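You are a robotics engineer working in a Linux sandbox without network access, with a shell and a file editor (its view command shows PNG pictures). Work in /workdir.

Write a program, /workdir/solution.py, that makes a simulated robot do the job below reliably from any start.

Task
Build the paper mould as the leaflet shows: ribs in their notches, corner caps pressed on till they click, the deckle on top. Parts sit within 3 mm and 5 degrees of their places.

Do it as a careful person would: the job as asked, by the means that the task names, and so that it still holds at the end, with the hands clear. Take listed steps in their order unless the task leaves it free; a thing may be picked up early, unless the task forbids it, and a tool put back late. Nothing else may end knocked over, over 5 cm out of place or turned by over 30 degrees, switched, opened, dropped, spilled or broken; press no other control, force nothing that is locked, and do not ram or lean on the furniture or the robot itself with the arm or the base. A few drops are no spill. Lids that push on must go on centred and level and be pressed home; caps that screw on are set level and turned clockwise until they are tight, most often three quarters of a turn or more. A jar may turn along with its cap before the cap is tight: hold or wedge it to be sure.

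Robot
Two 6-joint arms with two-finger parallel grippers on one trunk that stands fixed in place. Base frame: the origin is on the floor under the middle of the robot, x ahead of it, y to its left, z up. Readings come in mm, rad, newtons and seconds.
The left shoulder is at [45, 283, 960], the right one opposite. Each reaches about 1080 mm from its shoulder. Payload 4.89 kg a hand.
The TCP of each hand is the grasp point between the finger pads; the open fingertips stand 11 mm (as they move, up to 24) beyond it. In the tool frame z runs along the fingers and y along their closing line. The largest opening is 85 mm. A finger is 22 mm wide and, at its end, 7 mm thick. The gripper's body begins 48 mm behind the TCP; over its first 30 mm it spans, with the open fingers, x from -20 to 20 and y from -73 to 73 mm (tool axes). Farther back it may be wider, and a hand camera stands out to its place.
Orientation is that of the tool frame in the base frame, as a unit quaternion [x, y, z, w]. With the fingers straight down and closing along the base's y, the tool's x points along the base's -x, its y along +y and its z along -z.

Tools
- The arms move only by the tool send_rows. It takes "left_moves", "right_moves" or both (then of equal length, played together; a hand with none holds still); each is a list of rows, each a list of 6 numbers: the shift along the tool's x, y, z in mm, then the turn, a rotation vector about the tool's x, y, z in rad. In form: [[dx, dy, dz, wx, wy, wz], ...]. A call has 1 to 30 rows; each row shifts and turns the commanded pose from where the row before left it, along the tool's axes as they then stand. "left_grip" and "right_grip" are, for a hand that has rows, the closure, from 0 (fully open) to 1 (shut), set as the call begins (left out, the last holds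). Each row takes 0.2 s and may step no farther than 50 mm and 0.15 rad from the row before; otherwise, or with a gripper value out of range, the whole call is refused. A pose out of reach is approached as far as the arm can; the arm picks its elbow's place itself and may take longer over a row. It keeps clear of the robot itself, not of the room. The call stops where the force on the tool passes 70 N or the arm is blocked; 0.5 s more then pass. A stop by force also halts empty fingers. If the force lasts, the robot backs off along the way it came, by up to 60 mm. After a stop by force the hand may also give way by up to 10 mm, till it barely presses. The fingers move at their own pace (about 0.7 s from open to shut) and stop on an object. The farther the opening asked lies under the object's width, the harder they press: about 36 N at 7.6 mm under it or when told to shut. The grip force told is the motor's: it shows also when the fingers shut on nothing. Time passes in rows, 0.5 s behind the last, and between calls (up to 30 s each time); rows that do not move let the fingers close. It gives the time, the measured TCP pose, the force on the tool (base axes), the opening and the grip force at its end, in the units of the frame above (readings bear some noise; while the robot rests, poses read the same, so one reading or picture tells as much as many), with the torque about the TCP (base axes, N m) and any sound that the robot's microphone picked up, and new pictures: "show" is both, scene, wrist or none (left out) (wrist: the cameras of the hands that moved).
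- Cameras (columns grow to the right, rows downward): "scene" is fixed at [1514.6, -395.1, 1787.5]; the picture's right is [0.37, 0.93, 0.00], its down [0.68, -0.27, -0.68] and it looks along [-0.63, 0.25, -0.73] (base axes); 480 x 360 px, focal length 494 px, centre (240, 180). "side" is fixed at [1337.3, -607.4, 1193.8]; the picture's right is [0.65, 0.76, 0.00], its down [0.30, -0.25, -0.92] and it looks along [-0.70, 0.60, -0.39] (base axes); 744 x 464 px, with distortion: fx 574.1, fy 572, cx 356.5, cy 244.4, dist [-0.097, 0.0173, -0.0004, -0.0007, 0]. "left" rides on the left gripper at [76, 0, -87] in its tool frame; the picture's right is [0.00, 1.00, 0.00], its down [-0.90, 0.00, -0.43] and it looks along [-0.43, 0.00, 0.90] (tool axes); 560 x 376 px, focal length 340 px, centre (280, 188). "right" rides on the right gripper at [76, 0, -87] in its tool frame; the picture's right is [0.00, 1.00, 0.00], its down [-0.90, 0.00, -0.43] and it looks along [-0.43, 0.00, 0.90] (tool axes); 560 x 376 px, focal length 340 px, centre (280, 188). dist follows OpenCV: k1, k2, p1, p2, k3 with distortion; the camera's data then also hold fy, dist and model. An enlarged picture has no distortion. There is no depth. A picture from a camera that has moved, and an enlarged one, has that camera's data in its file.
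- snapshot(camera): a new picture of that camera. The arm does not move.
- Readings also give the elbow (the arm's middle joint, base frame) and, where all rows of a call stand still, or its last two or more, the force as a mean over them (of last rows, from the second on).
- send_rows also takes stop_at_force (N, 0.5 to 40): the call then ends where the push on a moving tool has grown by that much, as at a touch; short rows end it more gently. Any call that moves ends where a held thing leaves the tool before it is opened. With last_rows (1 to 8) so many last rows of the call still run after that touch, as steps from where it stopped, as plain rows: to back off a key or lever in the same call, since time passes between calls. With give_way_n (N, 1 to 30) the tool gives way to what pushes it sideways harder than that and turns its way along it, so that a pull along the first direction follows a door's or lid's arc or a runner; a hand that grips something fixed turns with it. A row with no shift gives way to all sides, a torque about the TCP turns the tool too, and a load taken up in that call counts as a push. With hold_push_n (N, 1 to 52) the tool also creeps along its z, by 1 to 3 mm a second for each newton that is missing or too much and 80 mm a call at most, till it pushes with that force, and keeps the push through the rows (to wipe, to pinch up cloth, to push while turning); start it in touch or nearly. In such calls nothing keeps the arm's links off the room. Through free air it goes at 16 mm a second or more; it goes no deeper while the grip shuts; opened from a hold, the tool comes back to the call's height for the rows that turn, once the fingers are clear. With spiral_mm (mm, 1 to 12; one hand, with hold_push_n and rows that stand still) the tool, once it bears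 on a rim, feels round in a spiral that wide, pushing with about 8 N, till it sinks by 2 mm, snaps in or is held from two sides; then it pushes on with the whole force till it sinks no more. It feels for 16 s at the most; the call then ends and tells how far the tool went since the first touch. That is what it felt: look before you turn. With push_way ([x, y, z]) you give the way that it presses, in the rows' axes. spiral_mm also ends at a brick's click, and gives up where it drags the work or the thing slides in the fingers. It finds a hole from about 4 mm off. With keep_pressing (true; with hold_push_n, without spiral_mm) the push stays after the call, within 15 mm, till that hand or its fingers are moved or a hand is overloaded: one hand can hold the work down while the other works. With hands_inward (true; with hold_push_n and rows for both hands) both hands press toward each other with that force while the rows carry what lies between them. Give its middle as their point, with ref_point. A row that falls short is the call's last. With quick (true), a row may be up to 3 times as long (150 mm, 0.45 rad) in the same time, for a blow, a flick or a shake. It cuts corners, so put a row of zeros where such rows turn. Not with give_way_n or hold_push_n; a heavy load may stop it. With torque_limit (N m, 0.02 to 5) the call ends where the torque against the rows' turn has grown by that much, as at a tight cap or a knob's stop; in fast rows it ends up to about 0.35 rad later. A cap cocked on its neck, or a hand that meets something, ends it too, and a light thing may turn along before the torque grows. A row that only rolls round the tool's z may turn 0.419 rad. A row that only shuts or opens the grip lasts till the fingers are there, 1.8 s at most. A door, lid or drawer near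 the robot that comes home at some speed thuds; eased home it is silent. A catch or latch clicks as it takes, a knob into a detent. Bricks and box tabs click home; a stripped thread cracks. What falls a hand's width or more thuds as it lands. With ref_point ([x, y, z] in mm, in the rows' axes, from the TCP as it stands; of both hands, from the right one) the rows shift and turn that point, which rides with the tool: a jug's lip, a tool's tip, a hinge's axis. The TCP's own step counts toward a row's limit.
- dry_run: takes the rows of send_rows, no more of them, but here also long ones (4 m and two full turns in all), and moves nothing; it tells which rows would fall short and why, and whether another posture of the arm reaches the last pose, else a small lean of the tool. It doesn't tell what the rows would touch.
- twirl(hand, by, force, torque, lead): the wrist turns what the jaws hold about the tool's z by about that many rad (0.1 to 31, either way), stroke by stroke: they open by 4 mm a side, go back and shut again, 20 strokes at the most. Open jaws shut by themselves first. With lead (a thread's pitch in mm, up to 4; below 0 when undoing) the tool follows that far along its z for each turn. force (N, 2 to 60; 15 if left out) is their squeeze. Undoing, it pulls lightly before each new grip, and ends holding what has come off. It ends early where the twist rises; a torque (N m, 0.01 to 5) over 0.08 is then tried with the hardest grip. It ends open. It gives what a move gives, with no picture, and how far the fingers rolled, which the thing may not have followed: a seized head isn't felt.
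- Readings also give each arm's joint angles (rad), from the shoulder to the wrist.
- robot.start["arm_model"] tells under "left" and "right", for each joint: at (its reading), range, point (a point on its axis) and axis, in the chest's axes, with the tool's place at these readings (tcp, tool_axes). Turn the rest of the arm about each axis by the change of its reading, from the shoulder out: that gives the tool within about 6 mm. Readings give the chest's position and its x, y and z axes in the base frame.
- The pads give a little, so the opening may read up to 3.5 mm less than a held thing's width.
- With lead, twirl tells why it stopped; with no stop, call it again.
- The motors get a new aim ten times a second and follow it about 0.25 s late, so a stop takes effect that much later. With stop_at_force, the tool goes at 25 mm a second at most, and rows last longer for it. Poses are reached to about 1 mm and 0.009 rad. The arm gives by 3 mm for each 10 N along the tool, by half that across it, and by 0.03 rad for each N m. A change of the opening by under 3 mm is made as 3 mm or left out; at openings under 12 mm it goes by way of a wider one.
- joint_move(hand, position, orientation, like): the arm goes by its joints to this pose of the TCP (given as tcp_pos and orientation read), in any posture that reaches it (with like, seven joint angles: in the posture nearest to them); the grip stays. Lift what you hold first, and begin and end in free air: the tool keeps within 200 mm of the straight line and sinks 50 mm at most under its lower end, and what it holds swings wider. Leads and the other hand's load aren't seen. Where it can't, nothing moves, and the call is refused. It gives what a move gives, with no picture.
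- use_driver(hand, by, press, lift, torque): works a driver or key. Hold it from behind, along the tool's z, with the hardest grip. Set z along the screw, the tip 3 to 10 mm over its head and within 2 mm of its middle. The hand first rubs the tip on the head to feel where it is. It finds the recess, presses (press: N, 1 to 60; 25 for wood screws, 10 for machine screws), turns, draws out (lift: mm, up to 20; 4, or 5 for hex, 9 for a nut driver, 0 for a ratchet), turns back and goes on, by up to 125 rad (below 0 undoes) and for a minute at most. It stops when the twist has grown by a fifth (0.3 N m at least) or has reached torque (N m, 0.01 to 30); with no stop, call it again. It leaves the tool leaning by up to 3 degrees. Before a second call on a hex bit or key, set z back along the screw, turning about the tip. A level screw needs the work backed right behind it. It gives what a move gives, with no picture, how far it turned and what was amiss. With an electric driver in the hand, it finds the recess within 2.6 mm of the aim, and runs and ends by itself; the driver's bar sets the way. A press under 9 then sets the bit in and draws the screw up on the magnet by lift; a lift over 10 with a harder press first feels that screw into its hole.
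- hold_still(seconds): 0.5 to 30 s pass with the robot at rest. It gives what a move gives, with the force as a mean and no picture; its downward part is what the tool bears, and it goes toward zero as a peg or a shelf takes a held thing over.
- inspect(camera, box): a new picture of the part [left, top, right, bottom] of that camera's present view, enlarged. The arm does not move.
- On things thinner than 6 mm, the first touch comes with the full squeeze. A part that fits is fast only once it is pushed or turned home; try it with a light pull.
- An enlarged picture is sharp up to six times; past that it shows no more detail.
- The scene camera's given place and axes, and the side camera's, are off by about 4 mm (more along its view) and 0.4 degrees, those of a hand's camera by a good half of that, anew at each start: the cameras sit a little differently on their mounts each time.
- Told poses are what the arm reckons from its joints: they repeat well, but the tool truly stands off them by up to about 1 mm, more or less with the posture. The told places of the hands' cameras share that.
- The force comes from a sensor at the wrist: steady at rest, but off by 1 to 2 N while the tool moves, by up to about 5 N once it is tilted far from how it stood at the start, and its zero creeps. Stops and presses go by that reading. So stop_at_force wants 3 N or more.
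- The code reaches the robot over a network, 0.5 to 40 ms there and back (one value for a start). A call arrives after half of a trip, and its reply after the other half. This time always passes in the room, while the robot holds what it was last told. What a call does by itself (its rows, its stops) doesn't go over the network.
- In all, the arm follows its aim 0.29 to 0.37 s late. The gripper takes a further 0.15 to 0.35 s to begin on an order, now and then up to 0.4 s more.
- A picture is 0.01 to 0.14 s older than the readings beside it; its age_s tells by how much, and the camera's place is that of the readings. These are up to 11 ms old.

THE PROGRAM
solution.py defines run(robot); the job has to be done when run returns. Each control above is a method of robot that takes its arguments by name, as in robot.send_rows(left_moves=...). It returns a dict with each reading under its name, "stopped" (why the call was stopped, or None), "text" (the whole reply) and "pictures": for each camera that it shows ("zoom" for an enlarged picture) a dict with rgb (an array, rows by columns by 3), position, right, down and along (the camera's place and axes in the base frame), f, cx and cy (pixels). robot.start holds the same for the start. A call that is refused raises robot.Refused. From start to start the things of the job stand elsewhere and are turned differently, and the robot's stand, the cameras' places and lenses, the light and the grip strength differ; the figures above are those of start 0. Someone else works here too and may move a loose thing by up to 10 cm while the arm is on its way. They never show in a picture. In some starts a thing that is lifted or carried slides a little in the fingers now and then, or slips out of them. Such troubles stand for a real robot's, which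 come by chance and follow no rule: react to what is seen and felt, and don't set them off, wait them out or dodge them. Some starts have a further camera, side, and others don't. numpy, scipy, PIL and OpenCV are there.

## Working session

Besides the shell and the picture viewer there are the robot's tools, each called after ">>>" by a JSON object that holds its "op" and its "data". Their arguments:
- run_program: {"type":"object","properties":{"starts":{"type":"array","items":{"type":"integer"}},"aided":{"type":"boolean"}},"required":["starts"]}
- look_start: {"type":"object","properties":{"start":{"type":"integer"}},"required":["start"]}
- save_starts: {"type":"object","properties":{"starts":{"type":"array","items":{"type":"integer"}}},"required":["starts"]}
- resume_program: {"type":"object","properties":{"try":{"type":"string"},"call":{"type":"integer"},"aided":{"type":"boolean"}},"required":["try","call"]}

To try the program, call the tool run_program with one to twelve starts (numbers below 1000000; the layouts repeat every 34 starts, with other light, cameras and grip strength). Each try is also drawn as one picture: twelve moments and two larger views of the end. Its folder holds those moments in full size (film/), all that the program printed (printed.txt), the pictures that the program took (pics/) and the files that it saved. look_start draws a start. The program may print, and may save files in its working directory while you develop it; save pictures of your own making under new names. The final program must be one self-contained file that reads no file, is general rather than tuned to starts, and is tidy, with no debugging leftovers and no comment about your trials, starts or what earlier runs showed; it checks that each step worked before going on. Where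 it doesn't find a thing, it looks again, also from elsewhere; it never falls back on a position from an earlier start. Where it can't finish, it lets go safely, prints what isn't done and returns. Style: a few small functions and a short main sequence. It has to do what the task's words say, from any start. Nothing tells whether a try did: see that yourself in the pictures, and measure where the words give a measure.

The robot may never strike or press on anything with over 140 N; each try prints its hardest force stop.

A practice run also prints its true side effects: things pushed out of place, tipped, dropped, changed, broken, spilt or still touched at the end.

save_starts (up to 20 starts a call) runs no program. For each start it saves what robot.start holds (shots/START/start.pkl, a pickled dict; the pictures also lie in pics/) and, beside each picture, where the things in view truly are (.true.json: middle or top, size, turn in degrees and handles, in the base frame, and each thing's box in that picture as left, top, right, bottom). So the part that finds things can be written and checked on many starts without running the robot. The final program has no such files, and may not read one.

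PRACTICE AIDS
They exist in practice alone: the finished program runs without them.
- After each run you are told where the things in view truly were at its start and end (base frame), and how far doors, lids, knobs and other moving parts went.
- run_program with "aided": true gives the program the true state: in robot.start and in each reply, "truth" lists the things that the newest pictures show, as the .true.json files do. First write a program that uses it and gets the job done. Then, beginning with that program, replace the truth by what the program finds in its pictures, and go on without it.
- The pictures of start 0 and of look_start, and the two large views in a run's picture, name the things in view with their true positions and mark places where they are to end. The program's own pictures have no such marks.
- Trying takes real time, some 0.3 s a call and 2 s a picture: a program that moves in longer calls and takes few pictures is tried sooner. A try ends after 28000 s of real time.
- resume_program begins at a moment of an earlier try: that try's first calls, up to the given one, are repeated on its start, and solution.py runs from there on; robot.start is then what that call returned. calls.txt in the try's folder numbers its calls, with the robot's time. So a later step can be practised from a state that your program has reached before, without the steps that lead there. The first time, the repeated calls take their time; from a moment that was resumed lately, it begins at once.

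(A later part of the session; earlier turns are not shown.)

```bash
cd /workdir; cat src/a_geom.py src/b_fit.py
```

```text
"""Builds the paper mould: two side rails, two end rails, four ribs, screen, four caps, deckle.

All parts are found with the hand cameras. Before a part is set down, it and its seat are measured
in the same pictures, so that the errors of arm and camera cancel. Units: mm, rad, N.
"""
import copy
import itertools
from functools import lru_cache, partial

import cv2
import numpy as np
from scipy.spatial.transform import Rotation

UP = np.array([0.0, 0.0, 1.0])


class Trouble(Exception):
    """A step did not work out."""


# ---------------------------------------------------------------- poses (4 x 4 matrices)

def shifted(x=0.0, y=0.0, z=0.0):
    pose = np.eye(4)
    pose[:3, 3] = x, y, z
    return pose


def turned(x=0.0, y=0.0, z=0.0):
    pose = np.eye(4)
    pose[:3, :3] = Rotation.from_rotvec([x, y, z]).as_matrix()
    return pose


def stepped(step):
    """The pose of a shift and a rotation vector."""
    return shifted(*step[:3]) @ turned(*step[3:])


def step_between(a, b):
    """The shift and rotation vector, in a's axes, that lead from a to b."""
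    d = np.linalg.inv(a) @ b
    return np.r_[d[:3, 3], Rotation.from_matrix(d[:3, :3]).as_rotvec()]


def lying(x, y, z, yaw):
    return shifted(x, y, z) @ turned(z=yaw)


def raised(pose, height):
    return shifted(z=height) @ pose


def yaw_of(pose):
    return np.arctan2(pose[1, 0], pose[0, 0])


def levelled(pose):
    return lying(*pose[:3, 3], yaw_of(pose))


def leans(pose):
    return np.linalg.norm(pose[:2, 2]) > 0.05


def settled(pose):
    """The pose made level, unless it plainly leans."""
    return pose if leans(pose) else levelled(pose)


def apply(pose, points):
    """The points as moved by the pose, or by each of several poses."""
    moved = np.asarray(points, float) @ np.swapaxes(pose[..., :3, :3], -1, -2)
    return moved + (pose[:3, 3] if pose.ndim == 2 else pose[:, None, :3, 3])


def unit(v):
    return v / np.maximum(np.linalg.norm(v, axis=-1, keepdims=True), 1e-9)


FINGERS_DOWN = turned(y=np.pi)


# ---------------------------------------------------------------- shapes of the parts

def box(x0, x1, y0, y1, z0, z1):
    return np.array([[x0, y0, z0], [x1, y1, z1]], float)


def box_distance(points, boxes):
    """Distance of each point to the nearest box, negative inside."""
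    out = np.maximum(boxes[:, 0] - points[..., None, :], points[..., None, :] - boxes[:, 1])
    return (np.linalg.norm(np.maximum(out, 0), axis=-1) + np.minimum(out.max(-1), 0)).min(-1)


class Shape:
    """A solid made of boxes and upright posts (x, y, radius, foot, top), with rims (x, y, z, radius).

    Its origin is under its middle and its length lies along x.
    """

    def __init__(self, boxes=(), posts=(), rims=()):
        self.posts = list(posts)
        self.boxes = np.array(boxes, float).reshape(-1, 2, 3)
        cores = [box(x - r, x + r, y - r, y + r, z0, z1) for x, y, r, z0, z1 in posts]
        self.solid = np.array(list(boxes) + cores)
        self.half, self.frame = np.abs(self.solid[:, :, :2]).max((0, 1)), np.eye(4)
        edges = [self._box_edges(b) for b in self.boxes] + [self._rim_edges(*rim) for rim in rims]
        self.edges = np.vstack(edges)
        self.rank = (np.arange(len(self.edges)) * 0.618034) % 1

    def _box_edges(self, b):
        """Points and directions, a millimetre apart, where this box gives the solid an edge."""
        found = []
        for axis, i, j in itertools.product(range(3), (0, 1), (0, 1)):
            u, v = (axis + 1) % 3, (axis + 2) % 3
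            along = np.arange(b[0, axis] + 1, b[1, axis] - 0.9)
            edge = np.zeros((len(along), 6))
            edge[:, axis], edge[:, u], edge[:, v], edge[:, 3 + axis] = along, b[i, u], b[j, v], 1
            around = [s * np.eye(3)[u] + t * np.eye(3)[v] for s in (-0.1, 0.1) for t in (-0.1, 0.1)]
            filled = sum(box_distance(edge[:, :3] + d, self.boxes) <= 0 for d in around)
            found.append(edge[filled == 1])
        return np.vstack(found)

    @staticmethod
    def _rim_edges(x, y, z, radius):
        a = np.linspace(0, 2 * np.pi, int(12 * radius), endpoint=False)
        c, s = np.cos(a), np.sin(a)
        return np.c_[x + radius * c, y + radius * s, z + 0 * a, -s, c, 0 * a]

    @lru_cache(maxsize=None)
    def rolled(self, quarters):
        """The shape as it lies after so many quarter turns about its length; frame leads from this one to it."""
        turn, shape = turned(x=quarters * np.pi / 2), copy.copy(self)
        if quarters:
            corners = apply(turn, self.boxes.reshape(-1, 3))
            shape.frame = shifted(0, -(corners.min(0) + corners.max(0))[1] / 2, -corners.min(0)[2]) @ turn
            shape.boxes, shape.solid = (np.sort(apply(shape.frame, b), axis=1) for b in (self.boxes, self.solid))
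            shape.edges = np.c_[apply(shape.frame, self.edges[:, :3]), apply(turn, self.edges[:, 3:])]
            shape.posts = []
        return shape

    def outline(self, eye, density):
        """That share of the edge points, with the flanks and near feet of the posts as seen from the eye."""
        found = [self.edges[self.rank < density]]
        for x, y, radius, z0, z1 in self.posts:
            to_eye = eye[:2] - (x, y)
            off = np.linalg.norm(to_eye)
            if off > 4 * radius:
                foot = self._rim_edges(x, y, z0, radius)[::int(np.ceil(1.5 / density))]
                found.append(foot[(foot[:, :2] - (x, y)) @ to_eye > 0.3 * radius * off])
                z = np.arange(z0 + 1, z1 - 0.5, 0.7 / min(density, 1))
                for side in (-1, 1):
                    a = np.arctan2(to_eye[1], to_eye[0]) + side * np.arccos(radius / off)
                    flank = np.tile([x + radius * np.cos(a), y + radius * np.sin(a), 0, 0, 0, 1], (len(z), 1))
                    flank[:, 2] = z
                    found.append(flank)
        return np.vstack(found)


PIN_X, PIN_Y = 94.0, 69.0
CORNERS = [(sx * PIN_X, sy * PIN_Y) for sx in (-1, 1) for sy in (-1, 1)]
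NOTCHES = (-51.0, -17.0, 17.0, 51.0)
NOTCH_FLOOR, FRAME_HEIGHT, PIN_TOP, SCREEN_THICKNESS = 8.0, 22.0, 34.0, 2.5
MAT_THICKNESS, REST_HEIGHT, CAP_HEIGHT = 2.0, 16.0, 15.5


def side_rail_shape():
    """Its notches open towards +y."""
    cuts = [-82.5] + [x + d for x in NOTCHES for d in (-4.4, 4.4)] + [82.5]
    teeth = [box(a, b, -1, 11, NOTCH_FLOOR, 22) for a, b in zip(cuts[::2], cuts[1::2])]
    body = [box(-82.5, 82.5, -11, -1, 0, 22), box(-82.5, 82.5, -1, 11, 0, NOTCH_FLOOR),
            box(-105, -82.5, -11, 11, 0, 11), box(82.5, 105, -11, 11, 0, 11)]
    return Shape(body + teeth, posts=[(x, 0, 3, 11, 31) for x in (-PIN_X, PIN_X)],
                 rims=[(x, 0, PIN_TOP, 1.8) for x in (-PIN_X, PIN_X)])


SHAPES = {
    "mat": Shape([box(-125, 125, -100, 100, MAT_THICKNESS - 0.7, MAT_THICKNESS)]),
    "screen": Shape([box(-105, 105, -80, 80, 0, SCREEN_THICKNESS)],
                    rims=[(x, y, SCREEN_THICKNESS, 3.5) for x, y in CORNERS]),
    "deckle": Shape([box(-105, 105, -80, -58, 0, 13), box(-105, 105, 58, 80, 0, 13),
                     box(-105, -83, -58, 58, 0, 13), box(83, 105, -58, 58, 0, 13)],
                    rims=[(x, y, 13, 7.5) for x, y in CORNERS]),
    "side rail": side_rail_shape(),
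    "end rail": Shape([box(-80, 80, -11, 11, 11, 22), box(-57.5, 57.5, -11, 11, 0, 11)],
                      rims=[(x, 0, z, 3.5) for x in (-PIN_Y, PIN_Y) for z in (11, 22)]),
    "rib": Shape([box(-68.5, 68.5, -4, 4, 0, 14)]),
    "cap": Shape(posts=[(0, 0, 6.5, 0, 11)], rims=[(0, 0, CAP_HEIGHT, 4.0)]),
    "pin": Shape(posts=[(0, 0, 3, -1, 6.5)], rims=[(0, 0, PIN_TOP - FRAME_HEIGHT - SCREEN_THICKNESS, 1.8)]),
}
SECTIONS = {"side rail": (22, 22), "end rail": (22, 22), "rib": (8, 14), "cap": (13, 11), "deckle": (22, 13)}


class Thing:
    """Something of a known kind at a pose; roll counts the quarter turns by which it has fallen over."""

    def __init__(self, kind, pose, roll=0):
        self.kind, self.pose, self.roll = kind, pose, roll

    def at(self, pose):
        return Thing(self.kind, pose, self.roll)

    @property
    def shape(self):
        return SHAPES[self.kind].rolled(self.roll)

    @property
    def width(self):
        return SECTIONS[self.kind][self.roll % 2]

    @property
    def height(self):
        return SECTIONS[self.kind][1 - self.roll % 2]

    @property
    def place(self):
        return self.pose[:3, 3]

    @property
    def radius(self):
        return np.linalg.norm(self.shape.half)

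    @property
    def outline(self):
        """Points along its edges."""
        return apply(self.pose, self.shape.edges[self.shape.rank < max(0.1, 12 / len(self.shape.rank)), :3])

    def distance(self, points):
        return box_distance(apply(np.linalg.inv(self.pose), points), self.shape.solid)

    def plan_distance(self, points):
        """Distance as seen from above."""
        return box_distance(apply(np.linalg.inv(levelled(self.pose)), points)[..., :2], self.shape.solid[:, :, :2])

    def top_at(self, points):
        """The height of its top over each of the points, or 0 where it is not there."""
        local, solid = apply(np.linalg.inv(levelled(self.pose)), points)[..., None, :2], self.shape.solid
        over = ((local >= solid[:, 0, :2]) & (local <= solid[:, 1, :2])).all(-1)
        return (over * (self.place[2] + solid[:, 1, 2])).max(-1)


def fingertip_reach(gap):
    """How far the fingertips stand beyond the TCP at this opening."""
    return np.interp(gap, [0, 22, 34, 50, 68, 85], [24, 24, 23, 20.6, 16.7, 11])


def finger_boxes(gap):
    """Pads, finger backs and knuckles in the tool's frame."""
    tip, y = fingertip_reach(gap), gap / 2
    one = np.array([box(-11, 11, y, y + 8, tip - 38, tip), box(-8, 8, y, y + 15, tip - 44, tip - 5),
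                    box(-15, 15, y, y + 29, -60, tip - 40)])
    other = one.copy()
    other[:, :, 1] = -one[:, ::-1, 1]
    return np.vstack([one, other])


# ---------------------------------------------------------------- fitting shapes to pictures

def camera_pose(picture):
    pose = shifted(*picture["position"])
    axes = np.column_stack([picture[k] for k in ("right", "down", "along")])
    pose[:3, :3] = Rotation.from_matrix(axes).as_matrix()
    return pose


class View:
    """A picture from a hand's camera, with the tool's pose and opening at that time."""

    def __init__(self, picture, arm):
        self.arm, self.tool, self.gap = arm, arm.pose, arm.gap
        self.f, self.centre = picture["f"], np.array([picture["cx"], picture["cy"]]) - 0.5
        self.rgb = cv2.GaussianBlur(np.asarray(picture["rgb"], np.float32), (0, 0), 0.8)
        self.size = np.array(self.rgb.shape[1::-1])

    @property
    def camera(self):
        return self.tool @ self.arm.mount

    def project(self, points):
        local = apply(np.linalg.inv(self.camera), points)
        return self.centre + self.f * local[..., :2] / np.maximum(local[..., 2:], 1.0)

    def inside(self, pixels, margin=0.0):
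        return np.all((pixels >= margin) & (pixels <= self.size - 1 - margin), axis=-1)

    def hides(self, pose, boxes, points):
        """Which points lie behind these boxes."""
        back = np.linalg.inv(pose)
        eye, ends = apply(back, self.camera[:3, 3]), apply(back, points)
        rays = (ends - eye) * (1 - 0.3 / np.linalg.norm(ends - eye, axis=1, keepdims=True)) + 1e-9
        a, b = (boxes[:, 0] - eye) / rays[:, None], (boxes[:, 1] - eye) / rays[:, None]
        near, far = np.minimum(a, b).max(2), np.maximum(a, b).min(2)
        return ((near < far) & (near < 1) & (far > 0)).any(1)

    def behind_fingers(self, points, margin=1.0):
        return self.hides(self.tool, finger_boxes(self.gap) + [[-margin], [margin]], points)

    def shows(self, points, things):
        """Which points are in the picture, hidden neither by the fingers nor by these things."""
        shown = self.inside(self.project(points), 4) & ~self.behind_fingers(points)
        for thing in things:
            if shown.any() and np.linalg.norm(points - thing.place, axis=1).min() < thing.radius + 70:
                shown[shown] = ~self.hides(thing.pose, thing.shape.solid + [[-0.9], [0.9]], points[shown])
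        return shown

    def colours(self, pixels):
        maps = np.float32(pixels).reshape(len(pixels), -1, 2)
        return cv2.remap(self.rgb, maps[..., 0], maps[..., 1], cv2.INTER_LINEAR, borderMode=cv2.BORDER_REPLICATE)


class Edges:
    """The edge points of a thing that one view shows, and the picture's contrast across them."""

    def __init__(self, thing, view, others=()):
        self.thing, self.view = thing, view
        eye = apply(np.linalg.inv(thing.pose), view.camera[:3, 3])
        edges = thing.shape.outline(eye, view.f / np.linalg.norm(eye) / 4)
        edges = edges[view.shows(apply(thing.pose, edges[:, :3]), [other for other in others if other is not thing])]
        hidden = view.hides(thing.pose, thing.shape.boxes, apply(thing.pose, edges[:, :3]))
        self.points, self.ways = edges[~hidden, :3], edges[~hidden, 3:]

    def measure(self, reach, pivot=None):
        """Samples the contrast up to reach (mm) either side, and how the edges move with the poses."""
        view, pivot = self.view, self.thing.pose if pivot is None else pivot
        to_camera = np.linalg.inv(view.camera) @ self.thing.pose
        local = apply(to_camera, self.points)
        planes = np.cross(local, self.ways @ to_camera[:3, :3].T)
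        planes /= np.linalg.norm(planes[:, :2], axis=1, keepdims=True)
        normals, push = planes[:, :2], planes * view.f / local[:, 2:]
        self.by_mount = -np.c_[push, np.cross(local, push)]
        to_pivot = np.linalg.inv(pivot) @ view.camera
        push = push @ to_pivot[:3, :3].T
        self.by_pose = np.c_[push, np.cross(apply(to_pivot, local), push)]
        self.scale = view.f / np.median(local[:, 2])
        self.reach = max(2.5, reach * self.scale)
        self.offsets = np.arange(-int(self.reach) - 2, int(self.reach) + 3.0)
        line = view.project(apply(self.thing.pose, self.points))[:, None] + self.offsets[:, None] * normals[:, None]
        along = normals[:, None, ::-1] * [1.3, -1.3]
        colour = sum(view.colours(line + k * along) for k in (-1, 0, 1)) / 3
        slope = np.gradient(colour, axis=1)
        grey = slope.mean(2, keepdims=True)
        change = np.sqrt(grey[..., 0] ** 2 + 1.5 * ((slope - grey) ** 2).sum(2))
        self.contrast = change / (40 + colour.mean((1, 2))[:, None])

    def nearest(self):
        """For each point, the offset (px) of the likeliest edge in the picture and its weight."""
        c = self.contrast
        left, mid, right = c[:, :-2], c[:, 1:-1], c[:, 2:]
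        worth = ((mid >= left) & (mid > right)) * mid * np.exp(-1.5 * (self.offsets[1:-1] / self.reach) ** 2)
        at = np.arange(len(c)), worth.argmax(1)
        fraction = (right[at] - left[at]) / np.maximum(4 * mid[at] - 2 * left[at] - 2 * right[at], 1e-6)
        weight = (worth[at] > 0) * mid[at] ** 2 / (mid[at] ** 2 + 0.03 ** 2)
        return self.offsets[1:-1][at[1]] + np.clip(fraction, -1, 1), weight

    def equations(self):
        offset, weight = self.nearest()
        weight = weight / (1 + (offset / max(0.7, 0.4 * self.reach)) ** 2) ** 2
        return offset, weight * min(0.3, 45 / len(weight))

    def score(self, steps, blur):
        """How much contrast the edges would meet after each of these steps of the pose."""
        c = cv2.dilate(np.float32(self.contrast ** 2 / (self.contrast ** 2 + 0.05 ** 2)),
                       np.ones((1, 2 * int(blur * self.scale) + 1), np.uint8))
        at = np.rint(np.float32(steps) @ np.float32(self.by_pose.T) - self.offsets[0]).astype(np.int32)
        return c[np.arange(len(c)), np.clip(at, 0, len(self.offsets) - 1)].sum(1)


def edges_in(things, views, others):
    found = [Edges(thing, view, others) for thing in things for view in views]
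    return [e for e in found if len(e.points) >= 6]


def support(edges):
    """The share of the edge points that have an edge in the picture just where they should."""
    shares = []
    for e in edges:
        e.measure(0.5)
        offset, weight = e.nearest()
        shares.append((weight > 0.2) & (np.abs(offset) < max(0.9, 0.35 * e.scale)))
    return float(np.concatenate(shares).mean()) if shares else 0.0


def move_together(things, pivot, step):
    """Moves the things as one body, by a step in the pivot's axes; gives the moved pivot."""
    moved = pivot @ stepped(step)
    for thing in things:
        thing.pose = moved @ np.linalg.inv(pivot) @ thing.pose
    return moved


def search(things, views, others, reach, axes=(0, 1, 5), pivot=None):
    """Moves the things as one, by up to reach along or about these axes, to where they fit best."""
    edges, pivot = edges_in(things, views, others), things[0].pose if pivot is None else pivot
    if not edges:
        return
    steps = np.zeros((13 ** len(axes), 6))
    steps[:, axes] = list(itertools.product(np.linspace(-reach, reach, 13), repeat=len(axes)))
    worth = 1 - 0.02 * (steps ** 2).sum(1) / reach ** 2
    steps[:, 3:] /= max(things[0].radius, 40)
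    for e in edges:
        e.measure(2 * reach, pivot)
    worth *= sum(e.score(steps, reach / 10) for e in edges)
    move_together(things, pivot, steps[worth.argmax()])


def fit(things, views, others, spread, reaches=(1.5, 1.0, 0.6, 0.4), pivot=None):
    """Refines the pose of things that move as one, known to within spread; gives the support."""
    edges, pivot = edges_in(things, views, others), things[0].pose if pivot is None else pivot
    prior, start = np.diag(1 / np.square(spread)), pivot
    for reach in reaches if edges else ():
        lhs, rhs = prior.copy(), -prior @ step_between(start, pivot)
        for e in edges:
            e.measure(reach, pivot)
            offset, weight = e.equations()
            lhs += e.by_pose.T * weight @ e.by_pose
            rhs += e.by_pose.T * weight @ offset
        pivot = move_together(things, pivot, np.linalg.solve(lhs, rhs))
    return support(edges)
```

```bash
cd /workdir; cat src/b_gfind.py
```

```text
def calibrate(things, views, others=(), reaches=(12, 9, 7, 5, 3, 2, 1.5, 1, 1)):
    """Adjusts the cameras' mounts together with the poses of these level things."""
    arms = list(dict.fromkeys(view.arm for view in views))
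    spread = np.concatenate([[3, 3, 3, 0.006, 0.006, 0.006]] * len(arms) + [[9, 9, 5, 0.001, 0.001, 0.1]] * len(things))
    edges = edges_in(things, views, others)
    starts = [arm.told_mount for arm in arms] + [thing.pose for thing in things]
    for reach in reaches:
        poses = [arm.mount for arm in arms] + [thing.pose for thing in things]
        lhs = np.diag(1 / spread ** 2)
        rhs = -lhs @ np.concatenate([step_between(a, b) for a, b in zip(starts, poses)])
        for e in edges:
            e.measure(reach)
            offset, weight = e.equations()
            effect = np.zeros((len(offset), len(poses), 6))
            effect[:, arms.index(e.view.arm)] = e.by_mount
            effect[:, len(arms) + things.index(e.thing)] = e.by_pose
            effect = effect.reshape(len(offset), -1)
            lhs += 0.6 * effect.T * weight @ effect
            rhs += 0.6 * effect.T * weight @ offset
        steps = np.linalg.solve(lhs, rhs).reshape(-1, 6)
        for arm, step in zip(arms, steps):
            arm.mount = arm.mount @ stepped(step)
        for thing, step in zip(things, steps[len(arms):]):
            thing.pose = thing.pose @ stepped(step)
    return support(edges)


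# ---------------------------------------------------------------- finding things on the table

def warmth(colours):
    return (colours[..., 0] - colours[..., 2]) / (colours[..., 0] + colours[..., 2] + 0.15)


def ramp(values, low, high):
    return np.clip((values - low) / (high - low), 0, 1)


def is_table(colours):
    return ramp(warmth(colours), 0.09, 0.04) * ramp(colours[..., 1], 0.4, 0.6)


def is_mat(colours):
    return ramp(colours[..., 1], 0.85, 0.7) * ramp(warmth(colours), 0.22, 0.16)


def is_paper(colours):
    return ramp(colours[..., 0], 1.1, 1.3) * ramp(warmth(colours), 0.08, 0.12) * ramp(warmth(colours), 0.28, 0.24)


def is_part(colours):
    """Wood, copper and brass, and the glints on them."""
    return np.maximum(ramp(warmth(colours), 0.14, 0.26), ramp(colours[..., 0], 1.25, 1.4) * ramp(warmth(colours), 0.06, 0.1))


class Plan:
    """A level slice of the room, coloured from several views (1, 1, 1 is the table's blue)."""

    CELL = 2.0

    def __init__(self, views, centre, half):
        x, y = np.meshgrid(*[np.arange(c - h, c + h, self.CELL) for c, h in zip(centre, half)])
        self.points = np.dstack([x, y, np.full_like(x, centre[2])])
        self.layers = []
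        for view in views:
            pixels = view.project(self.points)
            seen = view.inside(pixels)
            seen[seen] = ~view.behind_fingers(self.points[seen], 4.0)
            self.layers.append((view, seen, view.colours(pixels) / view.arm.table_blue))

    def blank(self, things):
        """Takes the cells that these things hide out of each view."""
        for view, seen, _ in self.layers if things else ():
            hidden = np.zeros(view.rgb.shape[:2], np.uint8)
            for thing in things:
                for b in thing.shape.solid + [[-1.5], [1.5]]:
                    corners = apply(thing.pose, list(itertools.product(*b.T)))
                    if apply(np.linalg.inv(view.camera), corners)[:, 2].min() > 30:
                        cv2.fillConvexPoly(hidden, cv2.convexHull(np.int32(np.rint(view.project(corners)))), 1)
            column, row = np.rint(view.project(self.points[seen])).astype(int).T
            seen[seen] = hidden[row, column] == 0

    def field(self, test):
        """How well each cell passes the colour test in most of the views that show it."""
        values = np.sort([np.where(seen, test(colours), 2) for _, seen, colours in self.layers], axis=0)
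        rank = ((values < 2).sum(0) * 0.3).astype(int)
        return np.float32(np.take_along_axis(values, rank[None], 0)[0] % 2)

    def unseen(self):
        return ~np.any([seen for _, seen, _ in self.layers], axis=0)

    def matches(self, pattern, radius, inner, outer, count, sweep=np.pi):
        """The best places (score, x, y, yaw) for a pattern, which tells where each field should be high."""
        size = int((radius + 10) / self.CELL)
        cells = np.dstack(np.meshgrid(*[np.arange(-size, size + 1) * self.CELL] * 2))
        turns = np.linspace(-sweep / 2, sweep / 2, max(1, int(sweep * radius / 5)), endpoint=False)
        best, turn, found = np.zeros_like(inner), np.zeros_like(inner), []
        for yaw in turns:
            under, around = (cv2.filter2D(field, -1, k / k.sum(), borderType=cv2.BORDER_CONSTANT)
                             for field, k in zip((inner, outer), np.float32(pattern(cells @ turned(z=yaw)[:2, :2]))))
            turn[under * around ** 2 > best] = yaw
            best = np.maximum(best, under * around ** 2)
        for _ in range(count):
            at = np.unravel_index(best.argmax(), best.shape)
            found.append((best[at], *self.points[at][:2], turn[at]))
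            local = (self.points - self.points[at]) @ turned(z=turn[at])[:3, :2]
            best[np.hypot(local[..., 0] / (10 + radius), local[..., 1] / 10) < 1] = 0
        return found


def outline_pattern(boxes):
    def pattern(cells):
        off = box_distance(cells, boxes[:, :, :2])
        ends = 1 + 2 * (np.abs(cells[..., 0]) > boxes[:, 1, 0].max() - 8)
        return ramp(off, 0, -2) * ends, ramp(off, 1, 3) * ramp(off, 9, 7) * ends
    return pattern


def leaflet_pattern(cells):
    """Paper along the leaflet's lower edge, with table before it and beside it."""
    x, y = np.abs(cells[..., 0]), cells[..., 1]
    return (x < 210) & (y > 0) & (y < 24), ((x < 210) & (y < 0) & (y > -8)) | ((x > 220) & (x < 270) & (y > 0) & (y < 24))


LYING_SPREAD = [3, 3, 1.0, 0.03, 0.008, 0.05]


def best_views(thing, views, count=3):
    """The views that show the thing nearest and most fully."""
    points = thing.outline
    shown = [(view.inside(view.project(points), 6) & ~view.behind_fingers(points)).mean() for view in views]
    worth = [share ** 2 * view.f / np.linalg.norm(view.camera[:3, 3] - thing.place) for share, view in zip(shown, views)]
    return [views[i] for i in np.argsort(worth)[::-1][:count] if shown[i] > 0.3]


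def recognise(kind, pose, views, others):
    """Fits a part of this kind at about this pose, either way round; gives its support and the part."""
    trials = []
    for flip in (0, np.pi) if kind == "side rail" else (0,):
        thing = Thing(kind, pose @ turned(z=flip))
        chosen = best_views(thing, views)
        search([thing], chosen, others, 3.0, (0, 1) if kind == "cap" else (0, 1, 5))
        trials.append((fit([thing], chosen, others, LYING_SPREAD, (2, 1.5, 1, 0.6)), thing))
    return max(trials, key=lambda trial: trial[0])


def find_parts(kinds, plan, views, known, table):
    """Looks in the plan for one part of each listed kind, the largest first."""
    found = []
    plan.blank(known)
    for kind in [kind for kind in SHAPES if kind in kinds]:
        seen = plan.field(is_part)
        off = np.min([thing.plan_distance(plan.points) for thing in known + found] + [seen + 99], axis=0)
        warm, free = np.float32(seen * (off > 2)), np.float32(np.maximum(1 - seen, off < 4))
        shape, wanted = SHAPES[kind], kinds.count(kind)
        places = plan.matches(outline_pattern(shape.solid), np.linalg.norm(shape.half), warm, free,
                              wanted + (8 if kind == "cap" else 3), 0 if kind == "cap" else np.pi)
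        height = table + (REST_HEIGHT if kind == "screen" else 0.7)
        trials = [(score, *recognise(kind, lying(x, y, height, yaw), views, known + found))
                  for score, x, y, yaw in places if score > 0.45]
        DEBUG('trials', kind, trials)
        trials = sorted([t for t in trials if t[0] * t[1] > 0.42], key=lambda t: -t[0] * t[1])
        new = [thing for _, _, thing in trials[:wanted]]
        plan.blank(new)
        found += new
    return found


# The ways in which a bar can come to lie: quarter turns about its length, and whether end for end.
LIES = {"side rail": list(itertools.product((0, 1, 3), (0, 1))), "end rail": [(0, 0), (1, 0), (1, 1), (2, 0)],
        "rib": [(0, 0), (1, 0)]}
FALLEN_SPREAD = [5, 5, 4, 0.15, 0.08, 0.05]


def resting_pose(bar, others, table):
    """How the bar would come to rest if it were let down on to the table and the other things."""
    level = levelled(bar.pose)
    along = np.linspace(-1, 1, 61) * (bar.shape.half[0] - 1)
    lines = apply(level, [[[x, s * (bar.width / 2 - 2), 0] for x in along] for s in (-1, 0, 1)])
    floor = np.max([other.top_at(lines).max(0) for other in others] + [along * 0 + table], axis=0)
    floor -= [min(b[0, 2] for b in bar.shape.boxes if b[0, 0] <= x <= b[1, 0]) for x in along]
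    slopes = np.linspace(-0.6, 0.6, 241)
    heights = (floor - slopes[:, None] * along).max(1) + 0.01 * np.abs(slopes)
    return shifted(z=heights.min() - level[2, 3]) @ level @ turned(y=-np.arctan(slopes[heights.argmin()]))


def recognise_fallen(kind, x, y, yaw, views, others, table):
    """Fits a bar near this place in all the ways it can lie; gives the best support and that bar."""
    trials = []
    for roll, flip in LIES[kind]:
        bar = Thing(kind, lying(x, y, table, yaw + flip * np.pi), roll)
        chosen = best_views(bar, views, 4)
        for reach in (6.0, 3.0):
            bar.pose = resting_pose(bar, others, table)
            search([bar], chosen, others, reach)
        lifted = bar.place[2] > table + 3.5
        if lifted:
            search([bar], chosen, others, 6.0, (1, 2, 4))
        trials.append((fit([bar], chosen, others, FALLEN_SPREAD if lifted else LYING_SPREAD, (2.5, 2, 1.5, 1, 0.6)), bar))
    DEBUG("lies", [(t[1].roll, t[0]) for t in trials], max(trials, key=lambda trial: trial[0])[1].pose)
    return max(trials, key=lambda trial: trial[0])


def find_fallen(kind, near, views, others, table):
    """The likeliest bar of this kind round a point, however it lies and on whatever, with its support."""
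    places = []
    for height in (6, 18, 30):
        plan = Plan(views, (*near[:2], table + height), (220, 220))
        plan.blank([other for other in others if other.kind != "mat"])
        warm, shape = plan.field(is_part), SHAPES[kind].rolled(int(kind == "rib"))
        for solid in (SHAPES[kind].solid, shape.solid)[:1 + (kind == "rib")]:
            places += plan.matches(outline_pattern(solid), np.linalg.norm(shape.half), warm + np.float32(0.35 * plan.unseen()),
                                   1 - warm, 2)
    places = sorted(place for place in places if place[0] > 0.4)[::-1][:4]
    DEBUG("places", places)
    return max([recognise_fallen(kind, *place[1:], views, others, table) for place in places] + [(0, None)],
               key=lambda trial: trial[0])
```

```bash
cd /workdir; cat src/c_arm.py src/d_bench.py
```

```text
# ---------------------------------------------------------------- the arms

UPPER_ARM, FOREARM, WRIST_OFFSET, WRIST_LINK, HAND_LENGTH = 425.0, 392.0, 134.0, 100.0, 242.0
ROLL_LIMIT, SHOULDER_SWEEP = 2.95, 235.0
HAND_BALLS = np.array([[0, 0, -190, 48], [0, 0, -130, 45], [0, 45, -60, 26], [0, -45, -60, 26],
                       [76, 0, -92, 26], [0, 45, -5, 18], [0, -45, -5, 18]], float)
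TRAVEL_HEIGHT = 80.0


def glide(a, b, pace, long_way=False, count=1):
    """Poses from a to b, at most pace mm apart; the tool tilts and turns about the upright evenly on the way."""
    change = b @ np.linalg.inv(a)
    axis = np.cross(UP, change[:3, 2])
    tilt = unit(axis) * np.arctan2(np.linalg.norm(axis), change[2, 2])
    turn = yaw_of(turned(*-tilt) @ change)
    tilt = tilt @ turned(z=turn)[:3, :3]
    turn -= long_way * np.copysign(2 * np.pi, turn)
    way = b[:3, 3] - a[:3, 3]
    count = max(count, int(np.ceil(np.linalg.norm(way) / pace)),
                int(np.ceil((abs(turn) + np.linalg.norm(tilt)) / min(0.14, max(pace, 12) / 200))))
    t = np.arange(1, count + 1)[:, None] / count
    poses = np.tile(np.eye(4), (count, 1, 1))
    poses[:, :3, :3] = (Rotation.from_rotvec(t * turn * UP) * Rotation.from_rotvec(t * tilt)
                        * Rotation.from_matrix(a[:3, :3])).as_matrix()
    poses[:, :3, 3] = a[:3, 3] + t * way
    return list(poses)


class Arm:
    """One arm: its readings, the pose it was last told (aim), its camera and its reach."""

    def __init__(self, bench, side):
        self.bench, self.side, self.sign = bench, side, 1 if side == "left" else -1
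        start = bench.robot.start
        model = start["arm_model"][side]
        self.base = np.add(model["point"][0], start["chest position"])
        self.read(start)
        self.aim = self.pose
        tool = self.pose.copy()
        tool[:3, :3] = Rotation.from_matrix(np.transpose(model["tool_axes"])).as_matrix()
        self.told_mount = np.linalg.inv(tool) @ camera_pose(start["pictures"][side])
        self.mount = self.told_mount
        self.held = self.grip = self.origin = self.table_blue = None
        self.home, self.parked = shifted(330, self.sign * 500, bench.table + 370) @ FINGERS_DOWN, False

    @property
    def load(self):
        """The pose of the held part."""
        return self.pose @ np.linalg.inv(self.grip)

    def read(self, reply):
        self.pose = shifted(*reply[self.side + "_tcp_pos"])
        self.pose[:3, :3] = Rotation.from_quat(reply[self.side + "_orientation"]).as_matrix()
        self.gap = reply[self.side + "_finger_gap"]
        self.force = np.array(reply[self.side + "_wrist_force"])

    def view(self, around=None, zoom=3.0):
        """Takes a picture, or an enlarged one around a point."""
        robot = self.bench.robot
        if around is None:
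            picture = robot.snapshot(camera=self.side)["pictures"][self.side]
        else:
            whole = View(robot.start["pictures"][self.side], self)
            half = np.rint(whole.size / zoom / 2)
            middle = np.rint(np.clip(whole.project(around), half, whole.size - half))
            frame = [int(v) for v in np.r_[middle - half, middle + half]]
            picture = robot.inspect(camera=self.side, box=frame)["pictures"]["zoom"]
        self.pose = self.pose.copy()
        self.pose[:3, :3] = (camera_pose(picture) @ np.linalg.inv(self.told_mount))[:3, :3]
        return View(picture, self)

    def posture(self, poses):
        """For each pose: spare reach, the last joint's angle, and the arm as balls (x, y, z, radius)."""
        poses = np.asarray(poses)
        ahead, back = poses[:, :3, 2], -poses[:, :3, 0]
        wrist = poses[:, :3, 3] - HAND_LENGTH * ahead - self.base
        inward = -self.sign * WRIST_OFFSET
        heading = (np.arctan2(wrist[:, 1], wrist[:, 0])
                   - np.arcsin(np.clip(inward / np.hypot(wrist[:, 0], wrist[:, 1]), -1, 1)))
        out = np.c_[np.cos(heading), np.sin(heading), 0 * heading]
        across = np.cross(UP, out)
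        link = unit(np.cross(ahead, across))
        roll = np.arctan2((np.cross(link, back) * ahead).sum(1), (link * back).sum(1))
        end = wrist - WRIST_LINK * link - inward * across
        forward, span = (end * out).sum(1), np.linalg.norm(end, axis=1)
        lift = np.arctan2(end[:, 2], forward) + np.arccos(np.clip(
            (UPPER_ARM ** 2 + span ** 2 - FOREARM ** 2) / (2 * UPPER_ARM * span), -1, 1))
        elbow = UPPER_ARM * (np.cos(lift)[:, None] * out + np.sin(lift)[:, None] * UP)
        joints = [(elbow + (end - elbow) * t, 50) for t in (0.2, 0.4, 0.6, 0.8)]
        joints += [(end, 62), (end + inward * across, 58), (wrist, 55)]
        balls = [np.c_[self.base + centre, np.full(len(poses), radius)] for centre, radius in joints]
        balls += [np.c_[poses[:, :3] @ np.r_[ball[:3], 1], np.full(len(poses), ball[3])] for ball in HAND_BALLS]
        spare = np.minimum(UPPER_ARM + FOREARM - span, np.minimum(span - 150, forward - 60))
        return spare, roll, np.stack(balls, 1)

    def can_take(self, poses, spare=10.0):
        """Which of these poses are in reach, clear of the leaflet, the other shoulder and what lies about."""
        left, roll, balls = self.posture(poses)
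        low = (balls[:, :-2, 2] - balls[:, :-2, 3]).min(1) < self.bench.table + 12
        gap = (self.bench.leaflet_gap(balls[..., :3]) - balls[..., 3]).min(1)
        if self.held:
            load = self.held.at(np.linalg.inv(self.grip)).outline
            gap = np.minimum(gap, self.bench.leaflet_gap(apply(np.asarray(poses), load)).min(1))
        other = (np.linalg.norm(balls[..., :2] - self.base[:2] * [1, -1], axis=2) - balls[..., 3]).min(1)
        return (left > spare) & (np.abs(roll) < ROLL_LIMIT) & ~low & (gap > 6) & (other > SHOULDER_SWEEP)

    def leg(self, a, b, pace, long_way=False):
        """The poses from a to b, or None if the arm cannot pass through them."""
        if np.allclose(a, b) and not long_way:
            return []
        poses = glide(a, b, pace, long_way)
        smooth = np.abs(np.diff(self.posture([a] + poses)[1])).max() < 1
        return poses if smooth and self.can_take(poses, 3).all() else None

    def stops_over(self, pose):
        """The pose lifted over the top of all parts, and further stops that are higher or nearer the shoulder."""
        top = raised(pose, max(0, self.bench.table + TRAVEL_HEIGHT - pose[2, 3]))
        inward = unit((self.base - top[:3, 3]) * [1, 1, 0])
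        stops = [shifted(*tuck * inward + rise * UP) @ top for rise in (0, 80, 250) for tuck in (0, 120, 260, -120)]
        return top, [stop for stop in stops if self.leg(top, stop, 45.0) is not None]

    def route(self, goal, pace):
        """Poses that lead up, across and down to the goal, by the shortest way that the arm can take."""
        (first, outs), (last, ins) = self.stops_over(self.aim), self.stops_over(goal)
        ways = [([first, a, b, last], long_way) for a in outs for b in ins for long_way in (False, True)]
        ways.sort(key=lambda way: np.linalg.norm(np.diff(way[0], axis=0)[:, :3, 3], axis=1).sum() + 150 * way[1])
        for (_, a, b, _), long_way in ways:
            across = self.leg(a, b, pace, long_way)
            if across is not None:
                ends = [glide(p, q, pace) if not np.allclose(p, q) else []
                        for p, q in ((self.aim, first), (first, a), (b, last), (last, goal))]
                return ends[0] + ends[1] + across + ends[2] + ends[3]
        return None

    def rows(self, poses):
        steps = [step_between(a, b) for a, b in zip([self.aim] + poses, poses)]
        return [[float(v) for v in step] for step in steps]

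    def follow(self, poses, **options):
        """Plays the poses; gives the reason if a call was stopped."""
        for i in range(0, len(poses), 30):
            stopped = self.bench.send({self: poses[i:i + 30]}, **options)
            if stopped:
                return stopped
        return None

    def travel(self, goal, pace=45.0, together=False):
        """Goes to the goal over the top of all parts, once the other arm is out of the way."""
        for other in self.bench.arms:
            if other is not self and not other.parked and not together:
                other.park()
        poses = self.route(goal, pace)
        if poses is None and goal is not self.home:
            self.park()
            poses = self.route(goal, pace)
        self.parked = False
        stopped = "it finds no way" if poses is None else self.follow(poses)
        if stopped:
            raise Trouble(f"the {self.side} arm did not get to {goal[:3, 3].round()}: {stopped}")

    def catch_up(self):
        """In free air, takes over the way that the tool has crept under a push."""
        self.aim = self.pose

    def slide(self, goal, pace=20.0, **options):
        return self.follow(glide(self.aim, goal, pace), **options)

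    def rise(self, height, pace=20.0, **options):
        return self.slide(raised(self.aim, height), pace, **options)

    def set_gap(self, gap):
        self.bench.send({self: [self.aim]}, **{self.side + "_grip": float(np.clip(1 - gap / 85, 0, 1))})

    def park(self):
        self.travel(self.home, together=True)
        self.parked = True

    def outlook(self, point, distance, towards=UP):
        """The best pose from which the camera sees the point from about this way, and its cost."""
        looks = []
        for lean, way, roll in itertools.product((0, 0.2, 0.44, 0.7), range(8), range(12)):
            if lean or not way:
                camera = turned(*(lean * np.array([np.cos(way * np.pi / 4), np.sin(way * np.pi / 4), 0])))
                looks.append(camera @ turned(z=roll * np.pi / 6) @ FINGERS_DOWN @ shifted(z=-distance))
        looks = shifted(*point) @ turned(*np.cross(UP, towards)) @ np.array(looks)
        poses = looks @ np.linalg.inv(self.mount)
        change = Rotation.from_matrix(self.aim[:3, :3].T @ poses[:, :3, :3]).magnitude()
        cost = np.arccos(np.clip(-looks[:, :3, 2] @ towards, -1, 1)) + 0.08 * change + 0.4 * (1 + poses[:, 2, 2])
        cost[~self.can_take(poses, 15) | (poses[:, 2, 3] < self.bench.table + 85)] = np.inf
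        return poses[cost.argmin()], cost.min()


# ---------------------------------------------------------------- the bench and what lies on it

KIT = ["side rail"] * 2 + ["end rail"] * 2 + ["rib"] * 4 + ["screen"] + ["cap"] * 4 + ["deckle"]
TABLE_HEIGHT, LEAFLET_HEIGHT, LEAFLET_SLOPE = 740.0, 265.0, 1.1
LEAFLET_BOXES = box(-225, 225, 0, 300, -150, 2)[None]
CALIBRATION_VIEWS = [(-1.9, 0, 230), (0, 0, 230), (1.9, 0, 230), (1.57, 0.45, 190), (0, 0.45, 190), (0, -0.1, 160)]


class Bench:
    """The robot and what it knows: mat, leaflet, free ground, loose parts and parts in place."""

    def __init__(self, robot):
        self.robot, self.table, self.heard = robot, TABLE_HEIGHT, []
        self.arms = [Arm(self, side) for side in ("left", "right")]
        self.mat = self.leaflet = self.plan = self.ground = self.at_hand = None
        self.loose, self.built, self.setbacks, self.dice = [], {}, 0, np.random.default_rng(0)

    @property
    def parts(self):
        return self.loose + list(self.built.values())

    @property
    def site(self):
        """The ground that the frame will cover."""
        return Thing("screen", self.mat.pose)

    @property
    def loose_screen(self):
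        return next((part for part in self.loose if part.kind == "screen"), None)

    def nearest_arm(self, point):
        return min(self.arms, key=lambda arm: np.linalg.norm(arm.base - point))

    def send(self, paths, **options):
        """Plays lists of poses on one or both arms; gives the reason if the call was stopped."""
        reply = self.robot.send_rows(**{arm.side + "_moves": arm.rows(p) for arm, p in paths.items()}, **options)
        for arm in self.arms:
            arm.read(reply)
        stopped = reply["stopped"] or ("out of reach" if "out of reach" in reply["text"] else None)
        for arm, poses in paths.items():
            arm.aim = arm.pose if stopped else poses[-1]
        self.heard.append(str(reply.get("heard")))
        return stopped

    def clicked(self):
        return "snap" in "".join(self.heard)

    def whim(self, count):
        """Random extra costs that grow with the step's setbacks, so that a failed choice is not just repeated."""
        return (self.dice.random(count) + self.dice.random()) * max(0, self.setbacks - 1) * 2

    def leaflet_gap(self, points):
        """Distance to the leaflet; till that is found, to the height of its top."""
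        if self.leaflet is None:
            return points[..., 2] - self.table - LEAFLET_HEIGHT
        return box_distance(apply(np.linalg.inv(self.leaflet @ turned(x=LEAFLET_SLOPE)), points), LEAFLET_BOXES)

    def look_at(self, arm, point, distance, towards=UP):
        """A view of the point, in a list that is empty if the arm cannot get one."""
        pose, cost = arm.outlook(point, distance, towards)
        if np.isinf(cost):
            return []
        arm.travel(pose)
        return [arm.view()]

    def sweep(self, xs, ys, distance):
        """Views down on a grid of table points: the first row by the left arm, the last by the right."""
        views = []
        for arm, y in zip((self.arms[0], self.arms[1]), ys):
            for x in xs:
                views += self.look_at(arm, np.array([x, y, self.table]), distance)
        return views

    def find_workplace(self):
        """Finds the mat and the leaflet from high above; gives the views."""
        for arm in self.arms:
            arm.rise(self.table + 370 - arm.aim[2, 3], 45.0)
        views = []
        for xs, ys in (((330, 560, 790, 1000), (170, -160)), ((440, 670, 900), (300, -30))):
            views += self.sweep(xs, ys, 460)
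            for arm in self.arms:
                pixels = np.vstack([view.rgb.reshape(-1, 3)[::7] for view in views if view.arm is arm])
                arm.table_blue = np.median(pixels[warmth(pixels / 150) < np.percentile(warmth(pixels / 150), 12)], 0)
            plan, mat = Plan(views, (680, 100, self.table), (450, 420)), Thing("mat", None)
            green, table = plan.field(is_mat), plan.field(is_table)
            score, x, y, yaw = plan.matches(outline_pattern(mat.shape.solid), mat.radius,
                                            green + 0.3 * plan.field(is_part), 1 - green, 1)[0]
            sheet = plan.matches(leaflet_pattern, 270, plan.field(is_paper), table, 1, 1.2)[0]
            DEBUG("workplace", score, x, y, yaw, sheet)
            if score > 0.35 and sheet[0] > 0.12:
                mat.pose = lying(x, y, self.table, yaw)
                self.mat, self.leaflet = mat, lying(*sheet[1:3], self.table, sheet[3])
                return views
        raise Trouble("the mat and the leaflet were not found")

    def calibrate_cameras(self, overview):
        """Looks at the mat from several ways, to learn its place and how the cameras truly sit."""
        views = []
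        for arm in self.arms[::-1]:
            way = self.mat.place - arm.base
            for yaw, pitch, height in CALIBRATION_VIEWS:
                for back in (0, 60, 120):
                    pose = (lying(*self.mat.place - back * unit(way * [1, 1, 0]), np.arctan2(way[1], way[0]) + yaw)
                            @ shifted(z=height) @ FINGERS_DOWN @ turned(y=pitch))
                    if arm.can_take([pose], 15)[0]:
                        arm.travel(pose)
                        views.append(arm.view())
                        break
        fitting = calibrate([self.mat], views + best_views(self.mat, overview, 4))
        DEBUG("calibration", fitting, self.mat.pose, [step_between(arm.told_mount, arm.mount) for arm in self.arms])
        if fitting < 0.4:
            raise Trouble("the cameras could not be set on the mat")
        self.mat.pose, self.table = levelled(self.mat.pose), self.mat.place[2]
        return views

    def search_views(self, near):
        """Ever further sets of views: round a point, if one is given, then of the whole table."""
        if near is not None:
            yield [view for x, y in ((-70, -60), (70, -60), (70, 60), (-70, 60))
                   for view in self.look_at(self.nearest_arm(near), np.r_[near[:2] + (x, y), self.table], 280)]
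        for xs, ys, distance in (((-260, -20, 220, 400), (90, -150), 400), ((-330, -170, 0, 170, 330), (40, -200), 300),
                                 ((-250, -80, 90, 260), (160, -80), 300)):
            yield self.sweep(self.mat.place[0] + xs, self.mat.place[1] + ys, distance)

    def find_missing_parts(self, views=(), near=None):
        """Looks for the parts whose places are not known, till all are found."""
        seen = []
        for more in itertools.chain([views], self.search_views(near)):
            seen += more
            if seen:
                plan = Plan(seen, (*self.mat.place[:2] + (40, 20), self.table + 8), (500, 340))
                self.loose += find_parts(self.missing(), plan, seen, self.parts, self.table)
                self.plan = self.plan or plan
            if not self.missing():
                break
        DEBUG("loose", self.loose, self.missing())

    def missing(self):
        kinds = list(KIT)
        for part in self.parts:
            kinds.remove(part.kind)
        return kinds

    def map_ground(self):
        """Notes, for each cell of the plan, how far the bare table reaches round it."""
        bare = self.plan.field(is_table) > 0.5
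        for thing in self.parts + [self.mat]:
            off = thing.plan_distance(self.plan.points)
            if thing.kind != "screen":
                bare |= off < 7
        bare = cv2.morphologyEx(np.uint8(bare), cv2.MORPH_CLOSE, np.ones((3, 3), np.uint8))
        self.ground = Plan.CELL * cv2.distanceTransform(np.pad(bare, 1), cv2.DIST_L2, 3)[1:-1, 1:-1]

    def room_at(self, points):
        cells = np.rint((points[..., :2] - self.plan.points[0, 0, :2]) / Plan.CELL).astype(int)
        cells = np.clip(cells, 0, np.array(self.ground.shape[::-1]) - 1)
        return self.ground[cells[..., 1], cells[..., 0]]

    def label_contrast(self, rail):
        """How much more brass the middle of the rail's outer face looks than the rest of it."""
        label = apply(rail.pose, [[x, -11.8, z] for x in range(-22, 23, 2) for z in range(6, 17, 2)])
        wood = apply(rail.pose, [[s * x, -11.2, z] for s in (-1, 1) for x in range(34, 60, 2) for z in range(6, 17, 2)])
        for lean, arm in itertools.product((0.7, 0.45), sorted(self.arms, key=lambda a: np.linalg.norm(a.base - rail.place))):
            towards = np.cos(lean) * UP - np.sin(lean) * rail.pose[:3, 1]
            for view in self.look_at(arm, rail.place + 11 * UP, 240, towards):
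                search([rail], [view], self.parts, 3.0)
                fit([rail], [view], self.parts, LYING_SPREAD)
                view, shades = arm.view(rail.place + 11 * UP, 2.5), []
                for points in (label, wood):
                    shown = view.shows(points, [part for part in self.parts if part is not rail])
                    if shown.mean() > 0.3 and unit(rail.place - view.camera[:3, 3]) @ rail.pose[:3, 1] > 0.25:
                        red, green, blue = (view.colours(view.project(points[shown]))[:, 0] / arm.table_blue).T
                        shades.append(np.median((green - blue) / (red + green + blue + 0.05)))
                DEBUG("label", shades, view)
                if len(shades) == 2:
                    return shades[0] - shades[1]
        return None

    def labelled_rail(self):
        rails = [part for part in self.loose if part.kind == "side rail"]
        contrasts = [self.label_contrast(rail) for rail in rails]
        known = [c for c in contrasts if c is not None]
        if not known:
            raise Trouble("the side rails' outer faces could not be seen")
        return rails[int(np.argmax([0.06 if c is None else c for c in contrasts]))]
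```

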